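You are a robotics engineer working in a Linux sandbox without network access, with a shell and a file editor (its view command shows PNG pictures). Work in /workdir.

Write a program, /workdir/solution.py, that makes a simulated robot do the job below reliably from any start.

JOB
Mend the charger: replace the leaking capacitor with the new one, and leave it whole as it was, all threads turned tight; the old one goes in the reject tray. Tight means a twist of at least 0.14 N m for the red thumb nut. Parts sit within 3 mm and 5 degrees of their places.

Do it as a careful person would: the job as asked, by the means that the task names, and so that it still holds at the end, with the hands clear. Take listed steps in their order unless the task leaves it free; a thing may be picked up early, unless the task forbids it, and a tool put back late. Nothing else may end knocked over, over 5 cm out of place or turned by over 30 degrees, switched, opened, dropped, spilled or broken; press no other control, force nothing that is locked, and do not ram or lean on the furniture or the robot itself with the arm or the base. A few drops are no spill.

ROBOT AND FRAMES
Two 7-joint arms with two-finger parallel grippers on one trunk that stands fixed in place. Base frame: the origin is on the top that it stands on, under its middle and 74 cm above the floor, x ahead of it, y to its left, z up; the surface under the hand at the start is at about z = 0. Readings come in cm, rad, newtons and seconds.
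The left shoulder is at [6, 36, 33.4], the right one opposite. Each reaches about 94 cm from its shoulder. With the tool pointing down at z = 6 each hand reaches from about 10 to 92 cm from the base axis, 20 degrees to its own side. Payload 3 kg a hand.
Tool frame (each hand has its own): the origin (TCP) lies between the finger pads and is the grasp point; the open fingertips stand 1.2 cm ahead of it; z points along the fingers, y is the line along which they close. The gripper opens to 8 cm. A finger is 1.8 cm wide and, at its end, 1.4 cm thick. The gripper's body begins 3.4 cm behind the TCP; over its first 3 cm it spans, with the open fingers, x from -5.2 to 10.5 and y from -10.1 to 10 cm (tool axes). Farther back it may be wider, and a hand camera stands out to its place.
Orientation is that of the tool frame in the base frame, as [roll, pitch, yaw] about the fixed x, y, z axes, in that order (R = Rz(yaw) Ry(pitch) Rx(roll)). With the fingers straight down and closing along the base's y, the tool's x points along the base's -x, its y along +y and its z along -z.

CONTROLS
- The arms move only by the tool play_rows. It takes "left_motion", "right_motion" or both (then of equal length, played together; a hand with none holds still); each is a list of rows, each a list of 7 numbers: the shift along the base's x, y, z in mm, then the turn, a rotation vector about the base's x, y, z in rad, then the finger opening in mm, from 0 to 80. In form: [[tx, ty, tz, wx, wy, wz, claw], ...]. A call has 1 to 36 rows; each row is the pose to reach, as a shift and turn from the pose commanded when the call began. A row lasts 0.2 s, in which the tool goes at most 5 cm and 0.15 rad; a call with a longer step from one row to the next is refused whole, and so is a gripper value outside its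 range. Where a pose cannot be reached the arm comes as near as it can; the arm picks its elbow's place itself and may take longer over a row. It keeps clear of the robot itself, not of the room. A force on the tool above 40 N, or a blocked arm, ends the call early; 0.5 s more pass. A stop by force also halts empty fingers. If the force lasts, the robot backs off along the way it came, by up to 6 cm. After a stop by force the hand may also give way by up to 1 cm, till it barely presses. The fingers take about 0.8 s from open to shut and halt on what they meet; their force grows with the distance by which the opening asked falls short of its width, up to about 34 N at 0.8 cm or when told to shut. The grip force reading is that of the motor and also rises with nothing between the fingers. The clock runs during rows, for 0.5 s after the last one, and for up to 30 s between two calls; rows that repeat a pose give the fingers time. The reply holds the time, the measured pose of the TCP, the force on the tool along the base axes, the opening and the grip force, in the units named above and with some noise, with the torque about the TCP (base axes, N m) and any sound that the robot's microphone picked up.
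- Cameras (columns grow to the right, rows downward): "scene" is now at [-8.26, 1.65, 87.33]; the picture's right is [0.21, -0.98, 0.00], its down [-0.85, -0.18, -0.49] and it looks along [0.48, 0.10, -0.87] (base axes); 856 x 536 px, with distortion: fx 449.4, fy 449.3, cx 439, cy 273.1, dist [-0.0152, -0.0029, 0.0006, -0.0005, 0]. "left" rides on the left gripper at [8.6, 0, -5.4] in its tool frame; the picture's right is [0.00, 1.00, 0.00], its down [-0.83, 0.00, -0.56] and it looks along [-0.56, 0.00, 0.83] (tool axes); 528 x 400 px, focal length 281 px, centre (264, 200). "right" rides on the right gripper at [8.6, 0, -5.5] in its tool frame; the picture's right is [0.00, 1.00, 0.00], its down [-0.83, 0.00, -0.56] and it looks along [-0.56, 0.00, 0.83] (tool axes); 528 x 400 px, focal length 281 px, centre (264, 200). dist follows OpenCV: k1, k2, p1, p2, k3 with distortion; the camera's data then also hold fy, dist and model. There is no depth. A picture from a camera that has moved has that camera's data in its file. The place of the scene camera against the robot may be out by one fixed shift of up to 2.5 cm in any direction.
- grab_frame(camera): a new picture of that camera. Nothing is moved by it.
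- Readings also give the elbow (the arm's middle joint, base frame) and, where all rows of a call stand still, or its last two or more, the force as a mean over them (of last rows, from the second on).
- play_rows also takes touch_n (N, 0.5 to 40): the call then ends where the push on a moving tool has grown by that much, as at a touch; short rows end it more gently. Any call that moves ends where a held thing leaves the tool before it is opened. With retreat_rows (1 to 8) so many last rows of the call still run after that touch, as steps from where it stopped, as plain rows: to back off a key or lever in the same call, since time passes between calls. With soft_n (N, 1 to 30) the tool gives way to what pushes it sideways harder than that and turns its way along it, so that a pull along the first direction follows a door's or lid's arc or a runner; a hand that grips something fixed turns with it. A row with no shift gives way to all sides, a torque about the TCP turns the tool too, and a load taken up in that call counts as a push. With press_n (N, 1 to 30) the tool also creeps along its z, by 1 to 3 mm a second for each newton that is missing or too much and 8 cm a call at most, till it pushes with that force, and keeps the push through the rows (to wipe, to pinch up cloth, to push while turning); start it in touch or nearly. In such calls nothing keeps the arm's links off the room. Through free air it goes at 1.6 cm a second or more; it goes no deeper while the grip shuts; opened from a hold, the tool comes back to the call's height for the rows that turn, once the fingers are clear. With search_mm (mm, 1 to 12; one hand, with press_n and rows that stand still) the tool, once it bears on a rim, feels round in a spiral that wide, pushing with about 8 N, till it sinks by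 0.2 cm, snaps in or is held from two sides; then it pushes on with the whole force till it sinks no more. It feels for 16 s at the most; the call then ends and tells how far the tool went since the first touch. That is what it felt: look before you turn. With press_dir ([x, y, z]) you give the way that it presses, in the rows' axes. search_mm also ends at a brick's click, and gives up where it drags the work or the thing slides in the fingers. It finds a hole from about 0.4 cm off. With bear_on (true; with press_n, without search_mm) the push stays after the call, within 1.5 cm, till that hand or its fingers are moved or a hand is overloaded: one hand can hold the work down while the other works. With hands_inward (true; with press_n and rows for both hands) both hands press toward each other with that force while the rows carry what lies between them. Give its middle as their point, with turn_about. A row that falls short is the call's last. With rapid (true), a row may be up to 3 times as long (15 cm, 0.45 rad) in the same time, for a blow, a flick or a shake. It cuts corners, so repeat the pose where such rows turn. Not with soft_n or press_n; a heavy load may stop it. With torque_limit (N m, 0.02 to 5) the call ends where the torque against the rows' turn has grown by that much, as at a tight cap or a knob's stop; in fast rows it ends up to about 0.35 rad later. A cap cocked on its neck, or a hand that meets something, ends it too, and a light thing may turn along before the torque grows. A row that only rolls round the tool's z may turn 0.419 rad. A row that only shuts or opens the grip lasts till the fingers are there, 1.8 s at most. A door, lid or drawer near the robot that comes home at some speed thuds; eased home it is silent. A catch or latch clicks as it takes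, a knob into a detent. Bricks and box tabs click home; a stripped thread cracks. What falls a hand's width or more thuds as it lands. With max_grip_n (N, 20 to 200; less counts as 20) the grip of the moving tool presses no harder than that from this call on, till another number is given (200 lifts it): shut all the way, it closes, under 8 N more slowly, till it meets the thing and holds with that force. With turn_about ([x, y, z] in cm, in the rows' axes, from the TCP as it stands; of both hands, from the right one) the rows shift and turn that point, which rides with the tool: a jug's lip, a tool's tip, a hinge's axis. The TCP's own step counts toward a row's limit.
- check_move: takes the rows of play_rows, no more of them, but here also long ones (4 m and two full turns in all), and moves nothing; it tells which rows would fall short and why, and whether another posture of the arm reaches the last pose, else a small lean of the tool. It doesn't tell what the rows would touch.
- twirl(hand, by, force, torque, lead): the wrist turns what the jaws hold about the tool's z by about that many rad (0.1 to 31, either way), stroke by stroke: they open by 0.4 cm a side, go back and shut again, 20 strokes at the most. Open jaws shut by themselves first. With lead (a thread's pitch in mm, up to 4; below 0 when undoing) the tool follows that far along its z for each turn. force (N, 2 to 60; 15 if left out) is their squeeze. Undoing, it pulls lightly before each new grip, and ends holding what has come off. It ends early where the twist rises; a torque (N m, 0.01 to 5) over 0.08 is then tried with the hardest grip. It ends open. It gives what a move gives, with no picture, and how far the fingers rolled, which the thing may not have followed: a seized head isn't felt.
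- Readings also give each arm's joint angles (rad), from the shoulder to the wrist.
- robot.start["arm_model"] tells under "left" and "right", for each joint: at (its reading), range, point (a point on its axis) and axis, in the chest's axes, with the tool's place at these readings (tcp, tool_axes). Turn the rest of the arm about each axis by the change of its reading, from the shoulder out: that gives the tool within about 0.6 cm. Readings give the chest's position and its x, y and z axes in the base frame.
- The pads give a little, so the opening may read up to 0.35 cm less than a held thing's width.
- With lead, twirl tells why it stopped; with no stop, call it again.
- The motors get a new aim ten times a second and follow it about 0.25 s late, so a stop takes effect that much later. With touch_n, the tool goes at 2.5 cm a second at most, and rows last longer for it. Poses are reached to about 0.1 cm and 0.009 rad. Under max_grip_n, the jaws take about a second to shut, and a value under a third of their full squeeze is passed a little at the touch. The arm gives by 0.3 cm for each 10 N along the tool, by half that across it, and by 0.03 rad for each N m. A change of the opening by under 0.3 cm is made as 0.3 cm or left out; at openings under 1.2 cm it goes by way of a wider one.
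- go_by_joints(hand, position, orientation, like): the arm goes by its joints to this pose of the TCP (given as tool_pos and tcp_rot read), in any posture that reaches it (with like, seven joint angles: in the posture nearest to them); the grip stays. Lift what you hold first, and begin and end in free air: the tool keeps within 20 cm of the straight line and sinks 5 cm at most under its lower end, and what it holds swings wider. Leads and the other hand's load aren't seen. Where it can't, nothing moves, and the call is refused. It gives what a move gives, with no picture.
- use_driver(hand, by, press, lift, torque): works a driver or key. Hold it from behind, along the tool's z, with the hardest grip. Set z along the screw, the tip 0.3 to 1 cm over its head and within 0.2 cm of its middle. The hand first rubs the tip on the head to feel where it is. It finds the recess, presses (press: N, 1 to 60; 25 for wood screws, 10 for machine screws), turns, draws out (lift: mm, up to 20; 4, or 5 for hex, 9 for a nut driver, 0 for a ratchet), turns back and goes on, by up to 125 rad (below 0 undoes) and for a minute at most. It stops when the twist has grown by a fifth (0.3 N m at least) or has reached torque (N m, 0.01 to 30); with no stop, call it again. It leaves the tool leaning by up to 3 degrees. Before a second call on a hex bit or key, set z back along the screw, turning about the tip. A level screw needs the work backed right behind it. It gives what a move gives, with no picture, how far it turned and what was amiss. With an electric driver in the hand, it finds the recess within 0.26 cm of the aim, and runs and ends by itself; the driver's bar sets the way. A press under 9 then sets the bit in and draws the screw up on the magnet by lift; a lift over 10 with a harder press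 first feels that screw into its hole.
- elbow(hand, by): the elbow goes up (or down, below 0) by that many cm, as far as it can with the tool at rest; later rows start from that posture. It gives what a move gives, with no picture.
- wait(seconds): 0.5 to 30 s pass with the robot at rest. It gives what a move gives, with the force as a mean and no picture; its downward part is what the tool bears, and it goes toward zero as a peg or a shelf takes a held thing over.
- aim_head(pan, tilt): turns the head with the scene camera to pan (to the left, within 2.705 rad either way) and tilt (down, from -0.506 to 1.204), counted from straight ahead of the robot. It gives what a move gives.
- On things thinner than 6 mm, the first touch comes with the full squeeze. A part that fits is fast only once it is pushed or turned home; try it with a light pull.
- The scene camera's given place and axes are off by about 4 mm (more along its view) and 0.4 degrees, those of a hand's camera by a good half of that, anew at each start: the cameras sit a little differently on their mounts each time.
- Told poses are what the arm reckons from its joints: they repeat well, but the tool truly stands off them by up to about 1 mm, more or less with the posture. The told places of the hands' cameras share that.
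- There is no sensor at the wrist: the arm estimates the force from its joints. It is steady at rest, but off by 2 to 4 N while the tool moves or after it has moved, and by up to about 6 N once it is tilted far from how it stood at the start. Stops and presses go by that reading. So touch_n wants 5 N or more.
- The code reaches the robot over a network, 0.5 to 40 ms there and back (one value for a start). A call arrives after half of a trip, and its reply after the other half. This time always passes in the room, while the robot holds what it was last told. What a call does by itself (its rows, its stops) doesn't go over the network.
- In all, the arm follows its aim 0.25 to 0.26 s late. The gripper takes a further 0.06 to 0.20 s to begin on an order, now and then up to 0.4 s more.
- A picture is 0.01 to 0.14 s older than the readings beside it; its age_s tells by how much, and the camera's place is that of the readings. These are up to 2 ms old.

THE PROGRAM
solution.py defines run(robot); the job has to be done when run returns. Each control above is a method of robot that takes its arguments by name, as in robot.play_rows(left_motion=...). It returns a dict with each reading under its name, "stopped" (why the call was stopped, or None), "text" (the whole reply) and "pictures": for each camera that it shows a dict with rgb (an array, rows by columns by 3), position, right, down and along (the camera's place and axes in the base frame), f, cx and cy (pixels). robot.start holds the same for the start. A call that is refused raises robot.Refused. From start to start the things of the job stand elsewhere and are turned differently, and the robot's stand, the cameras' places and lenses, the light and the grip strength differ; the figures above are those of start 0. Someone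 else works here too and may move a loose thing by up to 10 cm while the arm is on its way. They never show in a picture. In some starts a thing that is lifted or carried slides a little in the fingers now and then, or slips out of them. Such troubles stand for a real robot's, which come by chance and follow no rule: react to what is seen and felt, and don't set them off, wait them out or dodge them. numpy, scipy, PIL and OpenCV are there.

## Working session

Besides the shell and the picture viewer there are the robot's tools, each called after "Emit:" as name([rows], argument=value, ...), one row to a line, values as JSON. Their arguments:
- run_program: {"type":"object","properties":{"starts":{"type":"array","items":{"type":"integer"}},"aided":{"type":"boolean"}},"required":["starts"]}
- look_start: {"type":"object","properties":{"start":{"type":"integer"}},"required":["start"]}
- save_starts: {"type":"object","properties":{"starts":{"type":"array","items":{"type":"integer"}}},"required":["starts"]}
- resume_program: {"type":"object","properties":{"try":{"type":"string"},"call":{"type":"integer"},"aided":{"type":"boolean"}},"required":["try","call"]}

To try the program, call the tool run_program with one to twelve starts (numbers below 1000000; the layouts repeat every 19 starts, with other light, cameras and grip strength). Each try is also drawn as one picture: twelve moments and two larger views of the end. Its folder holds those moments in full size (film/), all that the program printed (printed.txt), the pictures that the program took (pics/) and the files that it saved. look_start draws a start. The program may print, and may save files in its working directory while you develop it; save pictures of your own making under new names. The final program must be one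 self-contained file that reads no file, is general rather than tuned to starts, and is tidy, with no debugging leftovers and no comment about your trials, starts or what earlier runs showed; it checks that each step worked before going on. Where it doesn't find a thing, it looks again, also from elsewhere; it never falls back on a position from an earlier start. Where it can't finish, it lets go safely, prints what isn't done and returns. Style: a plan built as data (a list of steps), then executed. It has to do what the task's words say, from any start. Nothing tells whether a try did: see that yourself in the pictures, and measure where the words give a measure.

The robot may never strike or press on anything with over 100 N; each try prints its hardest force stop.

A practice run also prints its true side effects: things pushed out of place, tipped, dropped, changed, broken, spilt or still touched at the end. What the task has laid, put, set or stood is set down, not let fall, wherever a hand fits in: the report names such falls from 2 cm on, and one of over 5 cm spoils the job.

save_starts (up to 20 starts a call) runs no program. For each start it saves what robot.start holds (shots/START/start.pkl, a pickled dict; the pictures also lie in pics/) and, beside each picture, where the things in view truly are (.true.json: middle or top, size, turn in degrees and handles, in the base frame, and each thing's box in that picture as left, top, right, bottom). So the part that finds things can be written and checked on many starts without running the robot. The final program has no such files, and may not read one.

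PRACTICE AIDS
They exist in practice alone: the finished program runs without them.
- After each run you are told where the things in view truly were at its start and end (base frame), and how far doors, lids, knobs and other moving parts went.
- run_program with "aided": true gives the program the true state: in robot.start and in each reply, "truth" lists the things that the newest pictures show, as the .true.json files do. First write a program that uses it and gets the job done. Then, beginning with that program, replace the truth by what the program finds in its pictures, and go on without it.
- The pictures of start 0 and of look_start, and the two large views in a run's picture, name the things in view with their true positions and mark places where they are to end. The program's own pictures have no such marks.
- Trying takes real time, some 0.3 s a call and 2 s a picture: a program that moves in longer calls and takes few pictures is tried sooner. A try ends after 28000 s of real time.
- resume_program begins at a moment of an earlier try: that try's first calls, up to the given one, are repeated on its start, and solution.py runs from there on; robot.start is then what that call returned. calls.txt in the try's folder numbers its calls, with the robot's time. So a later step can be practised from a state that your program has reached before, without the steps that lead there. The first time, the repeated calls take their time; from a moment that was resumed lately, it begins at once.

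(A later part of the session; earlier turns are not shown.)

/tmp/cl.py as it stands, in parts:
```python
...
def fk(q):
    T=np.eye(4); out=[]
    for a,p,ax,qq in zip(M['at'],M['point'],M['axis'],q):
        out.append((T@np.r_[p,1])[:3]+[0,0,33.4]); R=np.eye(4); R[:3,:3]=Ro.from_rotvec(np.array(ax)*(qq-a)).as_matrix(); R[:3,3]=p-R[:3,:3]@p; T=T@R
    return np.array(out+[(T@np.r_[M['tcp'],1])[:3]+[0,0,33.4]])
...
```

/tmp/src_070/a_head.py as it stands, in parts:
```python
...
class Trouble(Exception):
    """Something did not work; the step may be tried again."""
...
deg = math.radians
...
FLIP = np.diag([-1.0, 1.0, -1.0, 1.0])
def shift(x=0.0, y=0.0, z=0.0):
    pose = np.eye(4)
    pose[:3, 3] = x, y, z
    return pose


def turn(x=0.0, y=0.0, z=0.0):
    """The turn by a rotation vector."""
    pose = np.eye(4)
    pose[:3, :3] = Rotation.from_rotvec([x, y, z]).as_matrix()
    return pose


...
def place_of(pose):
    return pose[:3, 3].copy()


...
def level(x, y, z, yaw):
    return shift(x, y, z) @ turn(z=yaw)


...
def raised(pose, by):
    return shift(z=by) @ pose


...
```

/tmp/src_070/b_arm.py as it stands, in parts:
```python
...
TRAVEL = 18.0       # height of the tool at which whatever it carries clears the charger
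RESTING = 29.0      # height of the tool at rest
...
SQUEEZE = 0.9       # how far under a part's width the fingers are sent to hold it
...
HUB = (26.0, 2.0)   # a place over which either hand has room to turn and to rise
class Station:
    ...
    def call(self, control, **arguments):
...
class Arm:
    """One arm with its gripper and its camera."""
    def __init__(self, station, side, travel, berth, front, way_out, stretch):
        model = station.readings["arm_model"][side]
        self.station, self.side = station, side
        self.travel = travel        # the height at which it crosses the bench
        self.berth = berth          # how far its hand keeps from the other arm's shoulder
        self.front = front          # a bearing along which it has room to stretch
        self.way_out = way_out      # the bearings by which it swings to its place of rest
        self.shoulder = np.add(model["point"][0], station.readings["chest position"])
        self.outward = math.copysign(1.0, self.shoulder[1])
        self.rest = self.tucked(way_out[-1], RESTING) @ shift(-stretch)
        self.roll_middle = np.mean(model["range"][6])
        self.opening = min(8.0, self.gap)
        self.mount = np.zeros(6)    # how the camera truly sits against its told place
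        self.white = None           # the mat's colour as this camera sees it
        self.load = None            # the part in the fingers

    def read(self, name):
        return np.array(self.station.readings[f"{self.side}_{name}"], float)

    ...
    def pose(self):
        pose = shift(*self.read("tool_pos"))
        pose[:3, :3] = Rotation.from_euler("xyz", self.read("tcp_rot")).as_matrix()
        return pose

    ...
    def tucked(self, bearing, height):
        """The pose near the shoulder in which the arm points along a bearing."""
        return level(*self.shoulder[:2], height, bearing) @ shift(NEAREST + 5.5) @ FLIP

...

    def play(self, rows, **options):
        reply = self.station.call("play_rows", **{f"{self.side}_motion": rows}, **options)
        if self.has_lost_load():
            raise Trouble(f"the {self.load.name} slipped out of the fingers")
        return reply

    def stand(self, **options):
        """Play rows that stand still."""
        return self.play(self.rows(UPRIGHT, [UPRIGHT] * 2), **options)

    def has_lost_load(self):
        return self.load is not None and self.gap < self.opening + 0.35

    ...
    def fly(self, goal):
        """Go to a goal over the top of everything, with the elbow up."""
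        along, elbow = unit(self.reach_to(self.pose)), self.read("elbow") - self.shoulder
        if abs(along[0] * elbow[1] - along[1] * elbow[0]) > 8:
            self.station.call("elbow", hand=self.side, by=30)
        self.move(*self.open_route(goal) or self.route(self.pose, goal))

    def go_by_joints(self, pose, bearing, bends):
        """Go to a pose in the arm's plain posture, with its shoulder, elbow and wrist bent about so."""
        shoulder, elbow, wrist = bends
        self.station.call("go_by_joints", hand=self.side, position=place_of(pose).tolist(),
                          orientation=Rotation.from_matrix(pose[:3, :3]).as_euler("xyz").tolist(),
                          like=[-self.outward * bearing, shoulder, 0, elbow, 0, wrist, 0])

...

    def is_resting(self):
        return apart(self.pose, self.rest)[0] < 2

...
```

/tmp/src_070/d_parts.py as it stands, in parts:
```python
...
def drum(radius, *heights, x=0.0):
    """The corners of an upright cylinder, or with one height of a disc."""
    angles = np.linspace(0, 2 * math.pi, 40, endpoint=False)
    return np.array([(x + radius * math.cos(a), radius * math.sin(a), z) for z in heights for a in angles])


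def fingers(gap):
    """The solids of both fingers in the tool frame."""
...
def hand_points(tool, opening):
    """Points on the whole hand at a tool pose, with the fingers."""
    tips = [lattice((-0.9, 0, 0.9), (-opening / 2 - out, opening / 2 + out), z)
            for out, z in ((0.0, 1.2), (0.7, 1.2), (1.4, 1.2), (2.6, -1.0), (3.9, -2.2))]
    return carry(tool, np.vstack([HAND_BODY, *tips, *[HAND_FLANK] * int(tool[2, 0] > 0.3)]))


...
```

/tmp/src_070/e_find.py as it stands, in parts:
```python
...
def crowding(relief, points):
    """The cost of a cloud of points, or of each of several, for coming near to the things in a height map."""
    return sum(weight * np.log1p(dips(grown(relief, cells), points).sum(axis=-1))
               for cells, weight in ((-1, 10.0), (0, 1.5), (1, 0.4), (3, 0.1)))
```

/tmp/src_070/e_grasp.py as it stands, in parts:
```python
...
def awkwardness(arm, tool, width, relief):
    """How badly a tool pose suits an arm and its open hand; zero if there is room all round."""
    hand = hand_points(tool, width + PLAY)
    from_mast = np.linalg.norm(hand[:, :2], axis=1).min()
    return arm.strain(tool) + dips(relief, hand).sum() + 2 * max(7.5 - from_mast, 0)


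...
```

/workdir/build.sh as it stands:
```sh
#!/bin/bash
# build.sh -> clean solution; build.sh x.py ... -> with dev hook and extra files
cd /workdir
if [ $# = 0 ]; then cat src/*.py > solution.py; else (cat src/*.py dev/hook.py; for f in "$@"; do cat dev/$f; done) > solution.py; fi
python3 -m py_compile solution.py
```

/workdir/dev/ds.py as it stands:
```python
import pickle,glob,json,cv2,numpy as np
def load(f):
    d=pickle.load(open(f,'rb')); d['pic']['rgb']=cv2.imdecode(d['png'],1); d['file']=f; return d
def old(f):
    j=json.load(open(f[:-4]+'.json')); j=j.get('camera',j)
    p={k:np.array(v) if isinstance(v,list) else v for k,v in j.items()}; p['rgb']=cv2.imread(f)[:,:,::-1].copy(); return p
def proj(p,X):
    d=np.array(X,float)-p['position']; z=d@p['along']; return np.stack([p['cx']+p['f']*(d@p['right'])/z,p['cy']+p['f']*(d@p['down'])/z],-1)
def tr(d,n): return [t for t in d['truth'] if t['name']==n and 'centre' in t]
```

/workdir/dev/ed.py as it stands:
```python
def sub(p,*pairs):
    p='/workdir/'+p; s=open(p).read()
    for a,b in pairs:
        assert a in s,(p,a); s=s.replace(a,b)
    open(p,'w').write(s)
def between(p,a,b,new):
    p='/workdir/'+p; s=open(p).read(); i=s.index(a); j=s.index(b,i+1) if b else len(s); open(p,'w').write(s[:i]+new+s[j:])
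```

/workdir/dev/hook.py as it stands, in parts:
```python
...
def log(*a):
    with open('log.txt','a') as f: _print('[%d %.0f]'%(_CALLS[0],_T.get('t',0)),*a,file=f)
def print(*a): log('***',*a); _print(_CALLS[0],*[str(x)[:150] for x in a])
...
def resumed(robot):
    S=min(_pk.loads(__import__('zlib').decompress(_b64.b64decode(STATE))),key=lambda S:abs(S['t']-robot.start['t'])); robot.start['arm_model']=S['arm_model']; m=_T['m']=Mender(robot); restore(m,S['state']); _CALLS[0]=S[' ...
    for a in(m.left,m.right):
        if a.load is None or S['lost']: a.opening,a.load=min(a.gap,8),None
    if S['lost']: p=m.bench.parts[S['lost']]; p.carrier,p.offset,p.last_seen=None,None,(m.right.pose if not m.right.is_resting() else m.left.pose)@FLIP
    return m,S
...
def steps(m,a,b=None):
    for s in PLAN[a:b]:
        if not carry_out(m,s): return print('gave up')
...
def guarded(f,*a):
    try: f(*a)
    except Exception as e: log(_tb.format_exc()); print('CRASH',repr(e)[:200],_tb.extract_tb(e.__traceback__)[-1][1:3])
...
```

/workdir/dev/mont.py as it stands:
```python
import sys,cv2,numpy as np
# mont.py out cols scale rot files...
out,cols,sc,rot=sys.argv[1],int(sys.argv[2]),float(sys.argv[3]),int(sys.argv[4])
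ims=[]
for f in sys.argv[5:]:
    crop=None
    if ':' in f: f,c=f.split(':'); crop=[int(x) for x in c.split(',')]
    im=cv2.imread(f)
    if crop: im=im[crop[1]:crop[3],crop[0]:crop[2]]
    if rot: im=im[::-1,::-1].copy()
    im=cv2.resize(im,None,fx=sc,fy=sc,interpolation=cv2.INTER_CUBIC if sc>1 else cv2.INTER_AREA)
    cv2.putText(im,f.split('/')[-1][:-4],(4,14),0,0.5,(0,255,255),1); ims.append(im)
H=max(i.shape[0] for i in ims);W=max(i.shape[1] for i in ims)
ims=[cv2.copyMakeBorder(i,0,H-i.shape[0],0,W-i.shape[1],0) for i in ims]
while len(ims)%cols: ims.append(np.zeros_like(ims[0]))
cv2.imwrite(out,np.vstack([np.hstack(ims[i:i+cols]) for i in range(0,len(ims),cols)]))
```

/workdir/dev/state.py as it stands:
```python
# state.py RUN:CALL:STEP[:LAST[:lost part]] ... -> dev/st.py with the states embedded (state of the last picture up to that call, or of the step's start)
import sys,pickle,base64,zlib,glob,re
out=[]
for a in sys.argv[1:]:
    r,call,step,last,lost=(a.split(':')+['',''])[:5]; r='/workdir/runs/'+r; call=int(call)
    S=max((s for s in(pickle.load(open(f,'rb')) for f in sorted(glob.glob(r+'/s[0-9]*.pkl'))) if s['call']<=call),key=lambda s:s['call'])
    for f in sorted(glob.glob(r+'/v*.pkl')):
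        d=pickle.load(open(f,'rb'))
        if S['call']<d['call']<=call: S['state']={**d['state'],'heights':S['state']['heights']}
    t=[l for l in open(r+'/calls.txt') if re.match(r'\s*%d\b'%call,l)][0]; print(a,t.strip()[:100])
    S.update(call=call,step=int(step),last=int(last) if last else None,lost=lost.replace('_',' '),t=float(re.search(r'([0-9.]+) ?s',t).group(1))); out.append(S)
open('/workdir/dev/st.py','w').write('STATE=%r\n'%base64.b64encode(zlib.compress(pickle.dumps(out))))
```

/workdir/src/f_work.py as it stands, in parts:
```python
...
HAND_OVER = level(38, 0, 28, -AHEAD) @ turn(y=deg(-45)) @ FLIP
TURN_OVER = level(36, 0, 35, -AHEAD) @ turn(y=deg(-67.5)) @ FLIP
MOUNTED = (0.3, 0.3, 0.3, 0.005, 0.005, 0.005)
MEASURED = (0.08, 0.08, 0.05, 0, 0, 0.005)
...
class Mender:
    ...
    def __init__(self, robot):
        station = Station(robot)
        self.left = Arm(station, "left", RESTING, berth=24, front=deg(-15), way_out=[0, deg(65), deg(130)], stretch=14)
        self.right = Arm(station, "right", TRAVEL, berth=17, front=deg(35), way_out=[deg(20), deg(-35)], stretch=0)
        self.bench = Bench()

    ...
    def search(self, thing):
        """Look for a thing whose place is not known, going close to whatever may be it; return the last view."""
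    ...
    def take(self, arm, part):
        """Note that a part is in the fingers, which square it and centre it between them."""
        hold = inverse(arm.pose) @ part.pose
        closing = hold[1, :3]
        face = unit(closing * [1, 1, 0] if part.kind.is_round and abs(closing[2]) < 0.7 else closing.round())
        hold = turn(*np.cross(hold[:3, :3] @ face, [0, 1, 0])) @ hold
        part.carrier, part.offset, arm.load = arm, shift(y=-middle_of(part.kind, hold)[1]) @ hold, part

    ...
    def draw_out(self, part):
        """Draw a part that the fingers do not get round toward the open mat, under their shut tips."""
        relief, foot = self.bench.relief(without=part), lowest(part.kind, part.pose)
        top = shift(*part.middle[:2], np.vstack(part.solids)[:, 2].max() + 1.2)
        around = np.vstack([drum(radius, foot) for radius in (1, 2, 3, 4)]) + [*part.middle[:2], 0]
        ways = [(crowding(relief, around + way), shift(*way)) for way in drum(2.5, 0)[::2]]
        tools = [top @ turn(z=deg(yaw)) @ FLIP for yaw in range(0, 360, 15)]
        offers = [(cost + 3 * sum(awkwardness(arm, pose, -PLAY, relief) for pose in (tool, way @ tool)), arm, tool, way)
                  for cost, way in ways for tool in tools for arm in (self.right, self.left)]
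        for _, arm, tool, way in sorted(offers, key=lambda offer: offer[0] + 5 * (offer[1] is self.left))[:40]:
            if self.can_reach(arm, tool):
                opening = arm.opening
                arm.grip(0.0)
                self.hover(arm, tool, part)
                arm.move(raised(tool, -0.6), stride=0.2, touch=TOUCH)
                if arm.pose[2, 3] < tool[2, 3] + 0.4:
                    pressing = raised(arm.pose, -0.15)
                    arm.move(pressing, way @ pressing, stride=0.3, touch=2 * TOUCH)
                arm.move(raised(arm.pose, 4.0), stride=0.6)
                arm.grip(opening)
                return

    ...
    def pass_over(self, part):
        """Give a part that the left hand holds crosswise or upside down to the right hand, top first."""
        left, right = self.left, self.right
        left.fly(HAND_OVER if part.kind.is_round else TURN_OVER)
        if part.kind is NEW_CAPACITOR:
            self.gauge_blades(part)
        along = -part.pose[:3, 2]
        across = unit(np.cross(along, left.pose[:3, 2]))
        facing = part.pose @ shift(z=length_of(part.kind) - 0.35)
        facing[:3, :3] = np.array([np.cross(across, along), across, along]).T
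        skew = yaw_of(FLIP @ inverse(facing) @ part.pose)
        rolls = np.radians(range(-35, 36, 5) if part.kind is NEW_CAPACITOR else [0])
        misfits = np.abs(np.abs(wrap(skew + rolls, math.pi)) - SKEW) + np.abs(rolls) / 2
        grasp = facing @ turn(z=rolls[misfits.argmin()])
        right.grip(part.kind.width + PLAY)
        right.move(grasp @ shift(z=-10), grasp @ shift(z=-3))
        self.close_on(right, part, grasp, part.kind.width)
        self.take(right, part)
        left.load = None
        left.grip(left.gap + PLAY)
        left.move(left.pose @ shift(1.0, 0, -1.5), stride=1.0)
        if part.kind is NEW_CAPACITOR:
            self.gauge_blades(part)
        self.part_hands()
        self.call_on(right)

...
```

```bash
cd /workdir; cat > dev/mast.py <<'E'
exec(open('/workdir/dev/vis.py').read())
import re
R=[]
for f in sorted(glob.glob('/workdir/runs/0[4-7]*/log.txt')):
    L=open(f).read().split('\n')
    for i,l in enumerate(L):
        m=re.search(r'(choose_grasp \w+|choose_place).*\[ *([-0-9.]+) +([-0-9.]+) +([-0-9.]+) *\] yaw(-?\d+) lean(-?\d+)',l)
        if not m: continue
        x,y,z,yaw,lean=map(float,m.groups()[1:]); t=level(x,y,z,deg(yaw))@turn(y=deg(lean))@FLIP
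        h=hand_points(t,3.6); r=np.linalg.norm(h[:,:2],axis=1); k=r.argmin()
        if r[k]<10.5:
            nxt=[x for x in L[i+1:i+6]]; bad=''
            for x_ in nxt:
                if '***' in x_: bad=x_.split(': ',1)[1][:50]; break
                if ' take ' in x_ or 'set_down' in x_: break
            R.append((round(r[k],1),h[k].round(1),m.group(1)[7:],(x,y,z),yaw,lean,f.split('/')[3],bad))
R.sort(key=lambda r:r[0]); print(len(R)); seen=set()
for r in R:
    key=(round(r[3][0]),round(r[3][1]),round(r[4]/15),r[5],r[7])
    if key not in seen: seen.add(key); print(*r)
E
python3 dev/mast.py | cut -c1-170
```

```text
415
4.6 [ 3.7 -2.7  5.4] grasp right (13.9, -5.0, 2.2) 89.0 -0.0 043_start43 
4.8 [4.8 0.  5.1] place (15.0, -1.0, 1.9) 90.0 0.0 043_start34 
4.8 [ 2.8 -3.9  4.9] place (13.0, -6.0, 1.7) 90.0 0.0 045_start65 
5.1 [ 1.8 -4.8  5.3] place (12.0, -6.9, 2.1) 90.0 0.0 043_start41 
5.2 [ 1.8 -4.9  5. ] grasp right (12.0, -7.0, 1.8) 90.0 -0.0 043_start70 the right hand cannot reach [12. -7.  2.].
5.3 [ 3.  -4.4  7. ] place (11.9, -1.0, 2.3) 30.0 0.0 043_start39 
5.5 [4.8 2.8 6.4] grasp left (11.4, -5.3, 1.7) -59.0 -0.0 067_start143 
5.6 [ 3.4 -4.5  5. ] grasp right (13.2, -1.0, 1.8) 121.0 -0.0 043_start42 
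5.6 [ 3.1 -4.6  5.4] place (12.0, -1.9, 2.2) 120.0 0.0 043_start58 the second sleeve slipped out of the fingers.
5.6 [ 3.1 -4.7  5.5] place (12.0, -2.0, 2.3) 120.0 0.0 043_start58 
5.6 [ 2.8 -4.9  5.4] place (13.0, -7.0, 2.2) 90.0 -0.0 045_start61 
5.7 [5.7 0.  5. ] grasp right (15.9, 0.0, 1.8) 90.0 -0.0 045_start31 
5.8 [5.8 0.  5.3] place (16.0, 2.1, 2.1) 90.0 0.0 043_start39 
5.9 [5.9 0.1 5. ] grasp right (16.1, -2.0, 1.8) 90.0 -0.0 041_start34 
5.9 [ 5.9 -0.4  6. ] grasp right (11.3, 0.7, 1.7) 174.0 -0.0 046_start68 the fingers met something on their way to the new 
6.0 [ 5.7 -1.8  8.9] grasp right (8.4, -3.9, 2.8) 172.0 -25.0 041_start34 
6.1 [4.9 3.8 5.4] grasp right (12.1, -2.1, 2.2) 38.0 -0.0 043_start58 
6.1 [ 4.8 -3.8  4.8] grasp right (15.0, -5.9, 1.6) 90.0 -0.0 045_start54 
6.1 [ 5.8 -1.9  5.1] place (16.0, -4.0, 1.9) 90.0 0.0 045_start59 
6.2 [ 3.8 -4.9  5.4] place (14.0, -7.0, 2.2) 90.0 -0.0 043_start44 
6.2 [1.8 5.9 5.4] place (12.0, 8.0, 2.2) 90.0 0.0 043_start70 
6.2 [4.8 3.9 5.4] place (15.0, 6.0, 2.2) 90.0 -0.0 046_start61 
6.3 [4.7 4.2 6.4] grasp left (16.1, 5.7, 1.7) 0.0 -0.0 053_start105 
6.4 [ 5.1 -3.9 12. ] place (13.1, -1.0, 2.9) 30.0 25.0 043_start42 
6.5 [ 3.2 -5.7 11.2] place (12.0, -3.0, 2.2) 120.0 0.0 043_start41 
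6.7 [ 6.7 -0.1  6.5] grasp right (12.0, -1.0, 2.2) 179.0 -0.0 043_start39 
6.8 [ 6.8 -0.2  4.7] place (17.0, 1.9, 1.5) 90.0 0.0 043_start58 
6.8 [ 3.2 -6.   6.5] grasp right (13.0, -2.1, 1.8) 30.0 -0.0 059_start118 
7.0 [ 6.5 -2.5  6.6] grasp right (12.1, -11.1, 2.8) 30.0 25.0 043_start42 
7.0 [ 3.1 -6.3  5.4] place (13.0, -3.0, 2.2) 120.0 -0.0 045_start60 
7.0 [ 5.8 -3.9  5.4] place (16.0, -6.0, 2.2) 90.0 -0.0 046_start44 
7.0 [ 5.  -4.9 10.9] place (13.0, -2.0, 1.8) 30.0 25.0 059_start118 
7.1 [ 6.7 -2.3  4.9] place (16.0, -7.0, 1.7) 75.0 -0.0 046_start73 
7.2 [ 7.1 -1.2  6.6] grasp right (19.0, -2.1, 1.7) 127.0 45.0 064_start137 
7.3 [4.6 5.6 5.5] place (15.0, 5.0, 2.3) 75.0 0.0 046_start42 
7.3 [ 6.7 -2.9  5.4] grasp right (16.9, -5.0, 2.2) 90.0 -0.0 046_start68 
7.4 [3.5 6.6 6.4] grasp right (12.1, 14.2, 1.7) 34.0 -0.0 045_start65 
7.4 [7.4 0.6 4.9] grasp left (17.8, 0.4, 1.7) -103.0 -0.0 046_start71 
7.4 [ 6.5 -3.6  6.6] place (16.9, -3.0, 3.4) 105.0 0.0 064_start127 
7.4 [6.4 3.7 6.5] place (12.0, 4.0, 2.2) 165.0 -0.0 064_start137 
7.4 [ 7.3 -1.3  4.8] place (12.0, 8.0, 1.6) 165.0 0.0 067_start124 
7.4 [4.1 6.2 5.6] place (14.0, 2.9, 2.4) 60.0 -0.0 072_start229 
7.5 [ 7.5 -0.6  6. ] grasp right (12.9, 0.5, 1.7) 174.0 -0.0 046_start68 
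7.5 [ 7.1 -2.4  4.4] place (17.0, -5.0, 1.2) 75.0 -0.0 050_start81 
7.5 [6.  4.5 6.4] place (17.4, 6.0, 1.7) 0.0 0.0 053_start105 
7.5 [ 5.9 -4.7  6.5] grasp right (15.1, 2.1, 1.8) 44.0 -0.0 059_start115 the second nut is not where it was.
7.6 [ 5.8 -4.9  5.4] place (16.0, -7.0, 2.2) 90.0 -0.0 047_start82 
7.6 [7.  2.9 7. ] place (14.0, 12.0, 2.3) 60.0 -0.0 053_start111 
7.6 [7.6 0.  6.9] place (19.0, -0.0, 2.2) 0.0 -0.0 064_start125 
7.6 [ 7.4 -1.4  6.5] grasp right (12.0, 9.1, 1.8) 74.0 -0.0 064_start127 
7.6 [7.6 0.4 5.6] place (18.0, 1.0, 2.4) 105.0 0.0 064_start130 
7.6 [ 6.8 -3.4  4.6] grasp right (15.6, -9.0, 1.4) 46.0 -0.0 064_start137 
7.7 [5.  5.9 6.4] place (12.0, 15.0, 1.7) 60.0 0.0 047_start82 
7.7 [5.4 5.4 6.8] place (13.0, 14.0, 2.1) 45.0 -0.0 053_start111 
7.7 [ 6.  -4.9  6.9] place (15.1, 2.1, 2.2) 45.0 -0.0 059_start115 
7.7 [ 7.4 -2.3  7.4] place (18.7, -1.5, 1.8) 120.0 25.0 064_start137 
7.7 [7.7 0.2 5. ] grasp right (17.9, 0.8, 1.8) 88.0 -0.0 067_start135 
7.7 [ 7.  -3.3  6. ] grasp right (12.3, -4.9, 1.7) -179.0 -0.0 075_start229 the right hand was stopped: stopped in row 2 (righ
7.8 [ 6.5 -4.3  6.9] place (13.0, 4.0, 2.2) 60.0 0.0 047_start80 
7.8 [ 7.7 -0.7  5. ] grasp right (17.9, -3.0, 1.8) 89.0 -0.0 059_start112 
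7.8 [ 6.9 -3.6  6.1] grasp right (12.3, -4.8, 1.8) 150.0 -0.0 075_start229 the fingers met something on their way to the firs
7.9 [6.8 4.  4.7] place (17.0, 6.1, 1.5) 90.0 0.0 045_start61 
7.9 [ 6.8  4.  19.3] place (18.7, 0.2, 1.8) 150.0 25.0 047_start75 
7.9 [ 7.9 -0.3  4.9] grasp left (11.4, 9.5, 1.7) -8.0 -0.0 059_start115 
7.9 [ 7.5 -2.5  6.3] grasp right (18.9, -1.0, 1.6) 15.0 -0.0 059_start116 
7.9 [ 7.7 -1.7  5.4] grasp right (17.9, -4.0, 2.2) 89.0 -0.0 067_start135 
7.9 [ 7.9 -0.4  4.9] grasp left (11.4, 9.4, 1.7) -8.0 -0.0 072_start229 
8.0 [ 7.9 -1.4  6.4] place (12.0, -5.1, 2.1) 120.0 -0.0 046_start60 
8.0 [ 8.  -0.5  6.5] grasp right (12.9, -3.0, 2.2) 135.0 -0.0 047_start79 
8.0 [ 7.9 -1.7  7. ] place (12.0, 8.0, 2.3) 75.0 -0.0 059_start105 
8.0 [ 6.8 -4.1  6.9] grasp right (14.0, 4.9, 2.2) 59.0 -0.0 059_start118 
8.0 [1.5 7.9 5.4] grasp right (11.7, 10.0, 2.2) 90.0 -0.0 064_start124 
8.0 [7.7 2.3 5.4] place (17.0, 7.0, 2.2) 105.0 0.0 064_start137 
8.0 [ 8.  -0.   8.2] place (18.6, 0.4, 0.9) 60.0 -25.0 064_start137 the second nut slipped out of the fingers.
8.0 [ 8.  -0.3  4.9] grasp left (11.5, 9.5, 1.7) -8.0 -0.0 067_start134 
8.1 [ 8.1 -0.4  4.9] grasp left (11.4, 9.5, 1.7) -7.0 -0.0 043_start39 
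8.1 [6.1 5.3 5.5] place (16.0, 2.0, 2.3) 60.0 -0.0 067_start134 
8.2 [ 8.2 -0.5  4.9] grasp left (11.5, 9.4, 1.7) -7.0 -0.0 047_start77 
8.2 [7.4 3.5 6.9] grasp right (12.0, 14.0, 2.2) 74.0 -0.0 047_start83 
8.2 [5.1 6.4 6.6] grasp right (10.8, 16.4, 1.9) 53.0 -0.0 064_start149 
8.2 [ 7.3 -3.8  7.3] grasp right (15.6, -9.9, 4.4) 61.0 25.0 064_start156 
8.2 [ 7.9 -2.3  6.7] place (12.0, -6.0, 2.4) 120.0 -0.0 067_start136 
8.3 [ 5.8 -6.   5.3] place (16.0, -8.1, 2.1) 90.0 -0.0 043_start48 
8.3 [ 7.8 -2.9  5. ] place (18.0, -5.0, 1.8) 90.0 -0.0 045_start66 
8.3 [7.  4.5 6.4] place (18.4, 6.0, 1.7) -0.0 0.0 047_start86 
8.3 [ 6.5 -5.1  4.6] grasp right (16.9, -4.7, 1.4) 104.0 -0.0 053_start111 
8.3 [ 3.6 -7.5  6.6] place (14.0, -6.9, 3.4) 105.0 -0.0 064_start111 
8.3 [ 7.6 -3.5  6.5] grasp right (18.2, 0.9, 1.8) 30.0 -0.0 064_start130 the fingers met something on their way to the firs
8.3 [7.3 3.9 4.7] place (14.2, -3.9, 1.5) -150.0 0.0 064_start137 
8.4 [3.6 7.6 5.4] place (14.0, 7.0, 2.2) 75.0 0.0 064_start122 
8.5 [ 6.7 -5.3  7.1] place (12.0, -7.0, 2.8) 180.0 0.0 043_start70 
8.5 [ 4.7 -7.1  6.4] grasp left (16.1, -8.6, 1.7) -0.0 -0.0 046_start72 
8.5 [ 6.3  5.7 19.3] grasp right (14.4, 15.2, 1.8) 62.0 -25.0 046_start73 
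8.5 [8.  2.9 6.9] place (15.0, 12.0, 2.2) 60.0 -0.0 064_start111 
8.5 [8.5 0.  7.1] place (19.9, 0.0, 2.4) -0.0 0.0 067_start168 
8.6 [ 7.6 -4.1  4.9] grasp left (17.8, -6.2, 1.7) -90.0 -0.0 051_start76 
8.7 [8.5 1.9 6.4] grasp left (12.3, -8.9, 1.7) -78.0 -0.0 043_start43 
8.7 [8.7 0.  5.5] place (18.9, 0.0, 2.3) 90.0 0.0 046_start42 
8.7 [7.7 4.  4.9] place (16.0, 10.0, 1.7) 120.0 -0.0 046_start66 
8.7 [ 5.5 -6.8  6.4] grasp left (16.9, -8.3, 1.7) 0.0 -0.0 047_start76 the new capacitor is not where it was.
8.7 [8.6 1.2 6. ] grasp right (13.9, 2.9, 1.7) 180.0 -0.0 072_start229 
8.8 [7.7 4.3 6. ] place (13.0, 6.0, 1.7) -180.0 -0.0 043_start48 
8.8 [8.8 0.  4.9] place (19.0, -1.0, 1.7) 90.0 -0.0 043_start70 
8.8 [ 8.8 -0.1  4.8] grasp right (19.0, 2.0, 1.6) 90.0 -0.0 043_start70 
8.8 [ 8.8 -0.9  5.4] place (19.0, -3.0, 2.2) 90.0 -0.0 046_start66 
8.8 [8.8 0.1 5.4] place (19.0, -2.0, 2.2) 90.0 -0.0 046_start72 
8.8 [ 7.6 -4.5 11.2] grasp right (14.0, 2.1, 2.2) 149.0 -0.0 047_start84 
8.8 [ 4.6 -7.5  6.4] grasp left (16.0, -9.0, 1.7) -0.0 -0.0 064_start125 the new capacitor is not where it was.
8.8 [ 8.8 -0.   4.6] place (19.0, 0.4, 1.3) 90.0 -25.0 064_start137 
8.8 [ 8.8 -0.2  5. ] grasp right (19.0, 0.8, 1.8) 90.0 -0.0 064_start137 
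8.8 [ 4.5 -7.6  6.6] grasp right (14.9, -7.0, 3.4) 105.0 -0.0 064_start149 
8.8 [ 7.5 -4.7  7.7] place (16.2, -10.0, 4.4) 61.0 25.0 064_start156 the board slipped out of the fingers.
8.8 [8.8 0.2 4.9] place (19.0, 0.5, 1.7) 90.0 -5.0 067_start137 
8.9 [5.8 6.8 8.1] grasp right (12.8, 15.9, 3.4) 60.0 -0.0 046_start44 
8.9 [8.8 1.3 5.7] grasp right (14.1, 3.0, 1.4) -180.0 -0.0 047_start77 
8.9 [6.6 5.9 6.6] grasp right (16.8, 8.0, 3.4) 90.0 -0.0 047_start85 
9.0 [ 7.1 -5.5  6.4] place (18.5, -7.0, 1.7) -0.0 0.0 051_start76 
9.0 [ 8.  -4.1  6.9] place (15.0, 5.0, 2.2) 60.0 -0.0 059_start137 
9.0 [3.3 8.3 6.9] grasp right (13.8, 13.1, 2.2) 17.0 -0.0 067_start138 
9.1 [7.6 4.9 6.4] grasp left (18.4, 0.9, 1.7) -28.0 -0.0 047_start75 
9.2 [ 7.8 -4.9  5.4] place (18.0, -7.0, 2.2) 90.0 0.0 046_start71 
9.2 [8.1 4.3 6.9] place (18.0, 10.0, 2.2) 30.0 0.0 047_start82 
9.2 [9.  1.9 6.9] grasp right (19.7, 6.1, 2.2) 29.0 -0.0 064_start149 
9.2 [6.6 6.5 6.4] grasp right (11.2, 17.0, 1.7) 74.0 -0.0 067_start168 
9.3 [8.8 3.  6.9] grasp right (17.9, 10.0, 2.2) 45.0 -0.0 046_start44 
9.3 [ 7.9 -4.9  6.4] grasp left (19.3, -6.4, 1.7) 0.0 -0.0 046_start69 
9.3 [ 9.3 -0.4  6.7] place (19.9, 4.0, 2.0) 30.0 0.0 046_start73 
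9.3 [9.3 0.6 6.9] grasp right (19.9, 5.0, 2.2) 30.0 -0.0 053_start111 
9.3 [8.7 3.3 6. ] place (14.0, 5.0, 1.7) 180.0 0.0 067_start143 
9.4 [ 7.7 -5.4 20.1] place (12.0, -15.5, 1.7) -90.0 -25.0 046_start60 
9.4 [8.4 4.4 5. ] grasp right (18.2, 0.9, 1.8) 59.0 -0.0 064_start130 the fingers met something on their way to the firs
9.4 [8.8 3.3 7.8] place (14.1, 5.0, 3.5) -180.0 -0.0 067_start143 
9.4 [ 8.4  4.2 15.6] grasp right (23.8, -1.4, 1.7) 145.0 45.0 069_start201 
9.5 [6.8 6.7 6.4] grasp right (11.4, 17.2, 1.7) 74.0 -0.0 043_start54 the new capacitor is not where it was.
9.5 [ 9.3 -2.2  4.9] grasp left (16.2, 5.6, 1.7) -30.0 -0.0 059_start105 
9.6 [9.6 0.3 5.9] grasp right (14.9, 2.0, 1.6) -180.0 -0.0 043_start43 
9.6 [ 9.3 -2.4 19.1] grasp left (19.7, -9.3, 1.6) -46.0 -25.0 064_start137 the second nut is not where it was.
9.6 [ 9.3 -2.4 19.1] grasp right (19.7, -9.3, 1.6) 134.0 25.0 064_start137 
9.7 [9.7 0.3 5.9] place (15.0, 2.0, 1.6) 180.0 -0.0 043_start43 
9.7 [9.7 0.2 6. ] place (15.0, 1.0, 1.7) 180.0 -0.0 045_start62 
9.7 [ 9.7 -0.9  6.6] grasp right (19.9, -3.0, 3.4) 90.0 -0.0 047_start79 
9.7 [9.5 1.8 6.4] grasp left (16.5, -7.3, 1.7) -60.0 -0.0 064_start125 
9.7 [ 7.6 -6.   6.4] grasp left (19.0, -7.7, 1.7) -1.0 -0.0 067_start133 
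9.8 [9.8 0.  4.8] place (20.0, 1.0, 1.6) 90.0 0.0 043_start70 
9.8 [9.8 0.3 5.9] grasp right (15.1, 1.1, 1.6) -180.0 -0.0 045_start62 
9.8 [ 5.1 -8.3  6. ] grasp left (8.9, -12.4, 1.7) 151.0 -0.0 051_start76 
9.8 [ 9.5 -2.5  6.9] place (20.9, -4.0, 2.2) 0.0 0.0 059_start118 
9.8 [9.7 1.3 6. ] place (15.0, 3.0, 1.7) 180.0 -0.0 059_start119 
9.8 [6.7 7.1 6.4] grasp right (11.5, 17.6, 1.7) 73.0 -0.0 064_start130 
9.9 [ 9.7 -1.8  6.6] grasp right (19.9, -3.9, 3.4) 90.0 -0.0 064_start121 
9.9 [ 7.5 -6.4  7.9] grasp right (10.5, -8.1, 1.8) -180.0 -25.0 075_start229 
10.0 [ 3.   9.5 19.3] grasp right (6.8, 21.4, 1.8) 60.0 -25.0 046_start60 
10.0 [ 9.  -4.5  5.7] grasp right (13.9, -7.0, 1.4) 135.0 -0.0 047_start79 
10.0 [9.9 1.3 7.7] place (15.2, 3.1, 3.4) -179.0 -0.0 059_start119 
10.1 [ 9.  -4.5  6.3] place (20.4, -6.0, 1.6) -0.0 -0.0 046_start69 
10.1 [ 7.  -7.3  4.8] grasp right (16.9, -4.0, 1.6) 120.0 -0.0 047_start80 
10.2 [9.8 2.8 5.3] place (20.0, 4.9, 2.1) 90.0 -0.0 043_start42 
10.2 [ 7.5 -6.9 20.2] grasp right (12.1, -16.9, 1.8) 92.0 25.0 046_start60 
10.2 [10.2 -0.1  4.8] place (17.1, -7.9, 1.6) -150.0 0.0 064_start125 
10.2 [ 9.9 -2.3  4.9] place (20.0, -4.0, 1.7) 75.0 -0.0 067_start136 
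10.3 [10.1 -1.7  4.9] place (20.0, -5.0, 1.7) 60.0 -0.0 046_start60 
10.4 [6.8 7.9 5.3] place (17.0, 10.0, 2.1) 90.0 -0.0 046_start72 
10.4 [8.4 6.1 6.4] grasp right (17.5, 13.0, 1.7) 37.0 -0.0 059_start105 
10.4 [ 9.6 -4.   6.4] grasp left (21.0, -5.7, 1.7) -1.0 -0.0 064_start120 
10.5 [ 6.5 -8.2  6. ] grasp left (10.8, -11.7, 1.7) 159.0 -0.0 047_start76 
10.5 [6.1 8.5 6.4] grasp left (17.5, 7.0, 1.7) -15.0 -0.0 064_start124 
```

```bash
cd /workdir; grep -n "^\[873\|^\[872\|^\[674" runs/075_start229/log.txt | cut -c1-520; sed -n '/^87[1-4] /p' runs/075_start229/joints.txt; grep -E "^ *87[1-4]\b" runs/075_start229/calls.txt | cut -c1-300; python3 dev/mont.py /tmp/m.png 2 1 0 $(ls runs/075_start229/pics/*.png | sed -n '47,50p')
```

```text
49:[674 1204]    go_by_joints z33.20 F [-0.8, 2.4, -0.7] gap 2.05 hardest press of base, trunk or arm so far: 121 N | stops so far: 2, the hardest at 40 N | stopped (left hand): the force on the tool passed its limit at 40 N (the readings are from after the stop) 
99:[872 1601]    play_rows z2.58 F [-1.8, 1.0, 0.5] gap 0.0 hardest press of base, trunk or arm so far: 121 N | stops so far: 4, the hardest at 40 N | stopped in row 23 (left hand): TOUCH 
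100:[873 1603]    play_rows z2.58 F [-1.8, -0.8, 1.4] gap 0.0 hardest press of base, trunk or arm so far: 121 N | stops so far: 5, the hardest at 40 N | stopped in row 10 (left hand): the force on the tool passed its limit at 40 N (the readings are from after the stop) 
871 play_ [ 35. -56.  29.] [-0.6 -0.6  0.   2.7  0.   1.   0. ] [10. -7.  7.] [ 1.1  0.3  0.3  2.6 -0.2  0.3 -1.5]
872 play_ [ 35. -56.  29.] [-0.6 -0.6  0.   2.7  0.   1.   0. ] [11. -7.  3.] [ 1.2  0.4  0.2  2.6 -0.4  0.2 -1.4]
873 play_ [ 35. -56.  29.] [-0.6 -0.6  0.   2.7  0.   1.   0. ] [10. -8.  3.] [ 1.2  0.4  0.2  2.5 -0.4  0.2 -1.4]
874 play_ [ 35. -56.  29.] [-0.6 -0.6  0.   2.7  0.   1.   0. ] [10. -8.  7.] [ 1.1  0.3  0.3  2.6 -0.3  0.3 -1.4]
871 1526.6 s play_rows
872 1526.6 s grab_frame
873 1526.9 s check_move
874 1528.2 s play_rows
```

View /tmp/m.png

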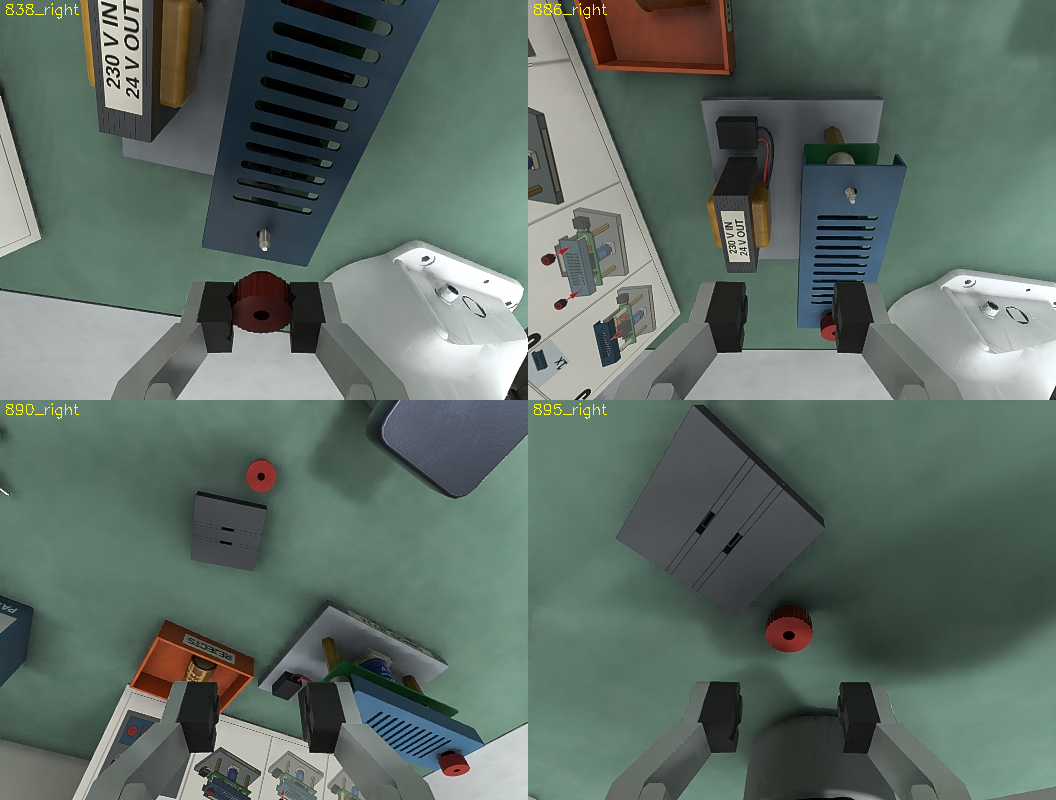

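```bash
cd /workdir; grep -h " go_by_joints z" runs/0[3-7]*/log.txt | cut -c1-200 | head; echo; grep -h "go_by_joints was refused" runs/0[4-7]*/log.txt | wc -l; for r in runs/049* runs/050*; do grep -h "\[36\. *[-0-9. ]*35\.\]" $r/joints.txt | head -2| awk -F'[][]' '{print $1, $6, "|", $8}'; done; cat dev/flip.py; python3 - <<'E'
exec(open('/workdir/dev/cl.py').read().split("if __name__")[0])
from scipy.optimize import fsolve
for d,z in ((48,26),(49,29),(50,29),(48,29),(52,37),(46,22)):
    f=lambda v:(fk([0,v[0],0,v[1],0,np.pi-v[0]-v[1]-0.0,0])[-1][[0,2]]-[6+d,z])
    v=fsolve(f,[-.1,2.3]); print(d,z,v.round(2).tolist(),round(np.pi-v.sum(),2))
E
```

```text
[318 732]    go_by_joints z28.94 F [-1.1, 0.0, 0.0] gap 2.01 heard: thud | stopped (left hand): the held thing left the tool 
[674 1204]    go_by_joints z33.20 F [-0.8, 2.4, -0.7] gap 2.05 hardest press of base, trunk or arm so far: 121 N | stops so far: 2, the hardest at 40 N | stopped (left hand): the force on the tool pas

1
347 play_  36.  0. 35. |  1.2 -0.5 -0.5  2.7  1.6  0.6 -2.2
348 play_  36.  0. 35. |  1.2 -0.5 -0.5  2.7  1.6  0.6 -2.2
438 play_  36.  0. 35. |  1.2 -0.5 -0.5  2.7  1.6  0.6 -2.2
439 play_  36. -0. 35. |  1.2 -0.5 -0.5  2.7  1.6  0.6 -2.2

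def lay_upturned(m,name,end):
    p=m.bench.parts[name]; L,R=m.left,m.right
    m.fetch(p)
    rest=p.kind.rests[-1]; hold=inverse(proper_grasp(p.kind,rest@turn(z=end)))@rest; w=p.kind.upturned[0].width
    P=TURN_OVER@hold; R.retire(); L.wake(); L.grip(w+PLAY); L.fly(TURN_OVER@shift(z=-9))
    G=P@inverse(p.offset); log('  G',G[:3].round(2).tolist()); R.move(G@shift(z=-10),G); log('  j',R.read('joint angles'))
    m.close_on(L,p,TURN_OVER,w); m.take(L,p); R.load=None; R.grip(R.gap+PLAY); m.part_hands()
    m.set_down(p); p.lose(); L.retire()
def test(robot):
    m,S=resumed(robot)
    if S['step']==12: m.recover(); return steps(m,12,13)
    name='board' if S['step']==13 else 'guard'
    lay_upturned(m,name,0.0)
    steps(m,S['step'],S['step']+1); m.find(m.bench.charger)
def run(robot): guarded(test,robot)
48 26 [-0.11, 2.39] 0.85
49 29 [-0.12, 2.33] 0.94
50 29 [-0.09, 2.29] 0.94
48 29 [-0.15, 2.36] 0.93
52 37 [-0.11, 2.1] 1.15
46 22 [-0.09, 2.5] 0.74
```

```bash
cd /workdir; cat dev/ed.py; cat > /tmp/e1.py <<'E'
exec(open('/workdir/dev/ed.py').read())
A='src/b_arm.py'
sub(A,'''        self.front = front          # a bearing along which it has room to stretch
''','')
sub(A,'''        self.rest = self.tucked(way_out[-1], RESTING) @ shift(-stretch)
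''','''        self.rest = self.tucked(way_out[-1], RESTING) @ shift(-stretch)
        self.front = shift(*self.shoulder[:2]) @ front @ FLIP   # a pose in the open with the upper arm upright
''')
sub(A,'''    def play(self, rows, **options):
        reply = self.station.call("play_rows", **{f"{self.side}_motion": rows}, **options)
        if self.has_lost_load():
            raise Trouble(f"the {self.load.name} slipped out of the fingers")
        return reply
''','''    def play(self, rows, **options):
        return self.checked(self.station.call("play_rows", **{f"{self.side}_motion": rows}, **options))

    def checked(self, reply):
        """The reply to a move, if the load is still in the fingers."""
        if self.has_lost_load():
            raise Trouble(f"the {self.load.name} slipped out of the fingers")
        return reply
''')
between(A,'    def go_by_joints(self, pose, bearing, bends):','    def is_resting(self):','''    def go_by_joints(self, pose, bends):
        """Go to a pose with the shoulder turned toward it and the other six joints bent about so."""
        reply = self.station.call("go_by_joints", hand=self.side, position=place_of(pose).tolist(),
                                  orientation=Rotation.from_matrix(pose[:3, :3]).as_euler("xyz").tolist(),
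                                  like=[-self.outward * self.bearing(pose), *bends])
        if self.checked(reply)["stopped"]:
            raise Trouble(f"the {self.side} hand was stopped: {reply['stopped']}")

    def swing(self, bearings):
        """Turn about the shoulder from bearing to bearing."""
        for bearing in bearings:
            self.go_by_joints(self.tucked(bearing, RESTING), (-0.6, 0, 2.7, 0, 1.0, 0))

    def straighten(self):
        """Take up the plain posture, at a place where the upper arm has room to roll."""
        self.fly(self.front)
        self.go_by_joints(self.front, (-0.15, 0, 2.1, 0, 1.15, 0))

    def untwist(self):
        """Roll the upper arm back if it has rolled over."""
        if abs(self.read("joint angles")[2]) > 1.5:
            self.straighten()

''')
F='src/f_work.py'
sub(F,'''        self.left = Arm(station, "left", RESTING, berth=24, front=deg(-15), way_out=[0, deg(65), deg(130)], stretch=14)
        self.right = Arm(station, "right", TRAVEL, berth=17, front=deg(35), way_out=[deg(20), deg(-35)], stretch=0)
''','''        self.left = Arm(station, "left", RESTING, berth=24, front=turn(z=deg(-58)) @ shift(48, 0, RESTING),
                        way_out=[0, deg(65), deg(130)], stretch=14)
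        self.right = Arm(station, "right", TRAVEL, berth=17, front=turn(z=deg(35)) @ shift(52, 0, 37),
                         way_out=[deg(20), deg(-35)], stretch=0)
''')
sub(F,'''        left.fly(HAND_OVER if part.kind.is_round else TURN_OVER)
''','''        left.straighten()
        left.go_by_joints(HAND_OVER if part.kind.is_round else TURN_OVER, OFFERING)
''')
sub(F,'''MOUNTED = (''','''OFFERING = (-0.3, 0.1, 2.6, 1.4, 0.65, -2.0)    # the left arm's bends there, with its elbow clear of the shelf
MOUNTED = (''')
sub(F,'''        ways = [(crowding(relief, around + way), shift(*way)) for way in drum(2.5, 0)[::2]]
''','''        ways = [(crowding(relief, around + way) + math.dist((part.middle + way)[:2], HUB), shift(*way))
                for way in drum(2.5, 0)[::2]]
''')
sub('src/e_grasp.py','2 * max(7.5 - from_mast, 0)','2 * max(8.3 - from_mast, 0)')
E
python3 /tmp/e1.py; grep -n "go_by_joints\|\.front" src/*.py dev/park.py dev/hook.py
```

```text
def sub(p,*pairs):
    p='/workdir/'+p; s=open(p).read()
    for a,b in pairs:
        assert a in s,(p,a); s=s.replace(a,b)
    open(p,'w').write(s)
def between(p,a,b,new):
    p='/workdir/'+p; s=open(p).read(); i=s.index(a); j=s.index(b,i+1) if b else len(s); open(p,'w').write(s[:i]+new+s[j:])
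src/b_arm.py:38:        self.front = front          # a bearing along which it has room to stretch
src/b_arm.py:198:    def go_by_joints(self, pose, bearing, bends):
src/b_arm.py:201:        self.station.call("go_by_joints", hand=self.side, position=place_of(pose).tolist(),
src/b_arm.py:208:            self.go_by_joints(self.tucked(bearing, RESTING), bearing, (-0.6, 2.7, 1.0))
src/b_arm.py:213:            pose = level(*self.shoulder[:2], 37, self.front) @ shift(52) @ FLIP
src/b_arm.py:215:            self.go_by_joints(pose, self.front, (-0.15, 2.1, 1.15))Traceback (most recent call last):
  File "/tmp/e1.py", line 3, in <module>
    sub(A,'''        self.front = front          # a bearing along which it has room to stretch
    ~~~^^^^^^^^^^^^^^^^^^^^^^^^^^^^^^^^^^^^^^^^^^^^^^^^^^^^^^^^^^^^^^^^^^^^^^^^^^^^^^^^^^^^^^^^
    ''','')
    ^^^^^^^
  File "<string>", line 3, in sub
ValueError: too many values to unpack (expected 2)
```

```bash
cd /workdir; sed -i '1a _sub=sub\ndef sub(p,a,b): _sub(p,(a,b))' /tmp/e1.py; python3 /tmp/e1.py; grep -n "go_by_joints\|\.front" src/*.py dev/park.py dev/hook.py; cd dev; python3 state.py 075_start229:666:17:17; cd ..; grep -n "^ *7[0-9][0-9] " runs/075_start229/calls.txt | sed -n '55,70p'; grep "^\[66[2-9] " runs/075_start229/log.txt | cut -c1-80; sed -n '/^66[2-9] /p' runs/075_start229/joints.txt | cut -c1-20; cat dev/wed.py; cat dev/st229.py | cut -c1-100
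```

```text
src/b_arm.py:42:        self.front = shift(*self.shoulder[:2]) @ front @ FLIP   # a pose in the open with the upper arm upright
src/b_arm.py:201:    def go_by_joints(self, pose, bends):
src/b_arm.py:203:        reply = self.station.call("go_by_joints", hand=self.side, position=place_of(pose).tolist(),
src/b_arm.py:212:            self.go_by_joints(self.tucked(bearing, RESTING), (-0.6, 0, 2.7, 0, 1.0, 0))
src/b_arm.py:216:        self.fly(self.front)
src/b_arm.py:217:        self.go_by_joints(self.front, (-0.15, 0, 2.1, 0, 1.15, 0))
src/f_work.py:370:        left.go_by_joints(HAND_OVER if part.kind.is_round else TURN_OVER, OFFERING)
075_start229:666:17:17 666 1130.2 s play_rows
754:754 1250.2 s grab_frame
755:755 1250.7 s check_move
756:756 1250.7 s check_move
757:757 1252.6 s play_rows
758:758 1252.6 s grab_frame
759:759 1252.8 s check_move
760:760 1253.8 s play_rows
761:761 1253.8 s check_move
762:762 1256.7 s play_rows
763:763 1256.7 s grab_frame
764:764 1259.1 s play_rows
765:765 1260.0 s play_rows
766:766 1260.9 s play_rows
767:767 1262.0 s play_rows
768:768 1262.9 s play_rows
769:769 1263.6 s check_move
[662 1184]    confirm second nut d[-0.09 -0.01  0.  ] dyaw-0.6 s0.90
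[666 1190]    take hold[0.12 0.   0.3 ] rot[-175.7   -0.1   38.9] gap2.05
[668 1193]    elbow z3.75 F [-3.2, 1.4, 0.3] gap 2.05 left hand out of reach, ap
663 play_ [ 35. -56.
664 play_ [ 35. -56.
665 play_ [ 35. -56.
666 play_ [ 35. -56.
667 play_ [ 35. -56.
668 elbow [ 35. -56.
after('draw_out',lambda m,r,p:'%s'%place_of(m.right.pose))
def _w(robot):
    m,S=resumed(robot); P=m.bench.parts; m.right.look()
    P['first nut'].offset=level(12.3,-4.8,0,deg(90)); n=P['second nut']; n.offset=None; n.last_seen=shift(27,4,10)
    m.bench.tray.offset=m.bench.tray.offset; m.recover(); steps(m,17)
def run(robot): guarded(_w,robot)
STATE=b'eJztnQu4FMWVgHuYC4MIDEREJGgT3RhiDDGfD1CRGmV1CKxXzWbRL1HhCgNDFgG59xIxYI8iItnrY3FiVt1dXV0T1zwk
```

```bash
cd /workdir; awk '$2>1183 && $2<1197' runs/075_start229/calls.txt | head -20; head -3 runs/075_start229/calls.txt
```

```text
708 1184.3 s play_rows
709 1184.3 s grab_frame
710 1186.6 s play_rows
711 1187.5 s play_rows
712 1188.5 s play_rows
713 1189.8 s play_rows
714 1190.7 s play_rows
715 1193.1 s elbow
716 1193.2 s check_move
1 0.1 s check_move
2 1.8 s play_rows
3 2.7 s go_by_joints
```

```bash
cd /workdir; cd dev; python3 - <<'E'
import pickle,glob,zlib,base64
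r='/workdir/runs/075_start229'
S=pickle.load(open(r+'/s17.pkl','rb'))
for f in sorted(glob.glob(r+'/v*.pkl')):
    d=pickle.load(open(f,'rb'))
    if d['call']<=666: S['state']={**d['state'],'heights':S['state']['heights']}; c=d['call']
print(c); S.update(call=668,step=17,last=17,lost='',t=1193.1)
open('st.py','w').write('STATE=%r\n'%base64.b64encode(zlib.compress(pickle.dumps([S]))))
E
cat > unt.py <<'E'
def _w(robot):
    m,S=resumed(robot); n=m.bench.parts['second nut']; n.offset=raised(n.offset,2.0); m.left.opening=2.1-SQUEEZE; m.take(m.left,n); steps(m,17,18)
def run(robot): guarded(_w,robot)
E
cd ..; ./build.sh st.py unt.py
```

```text
662
```

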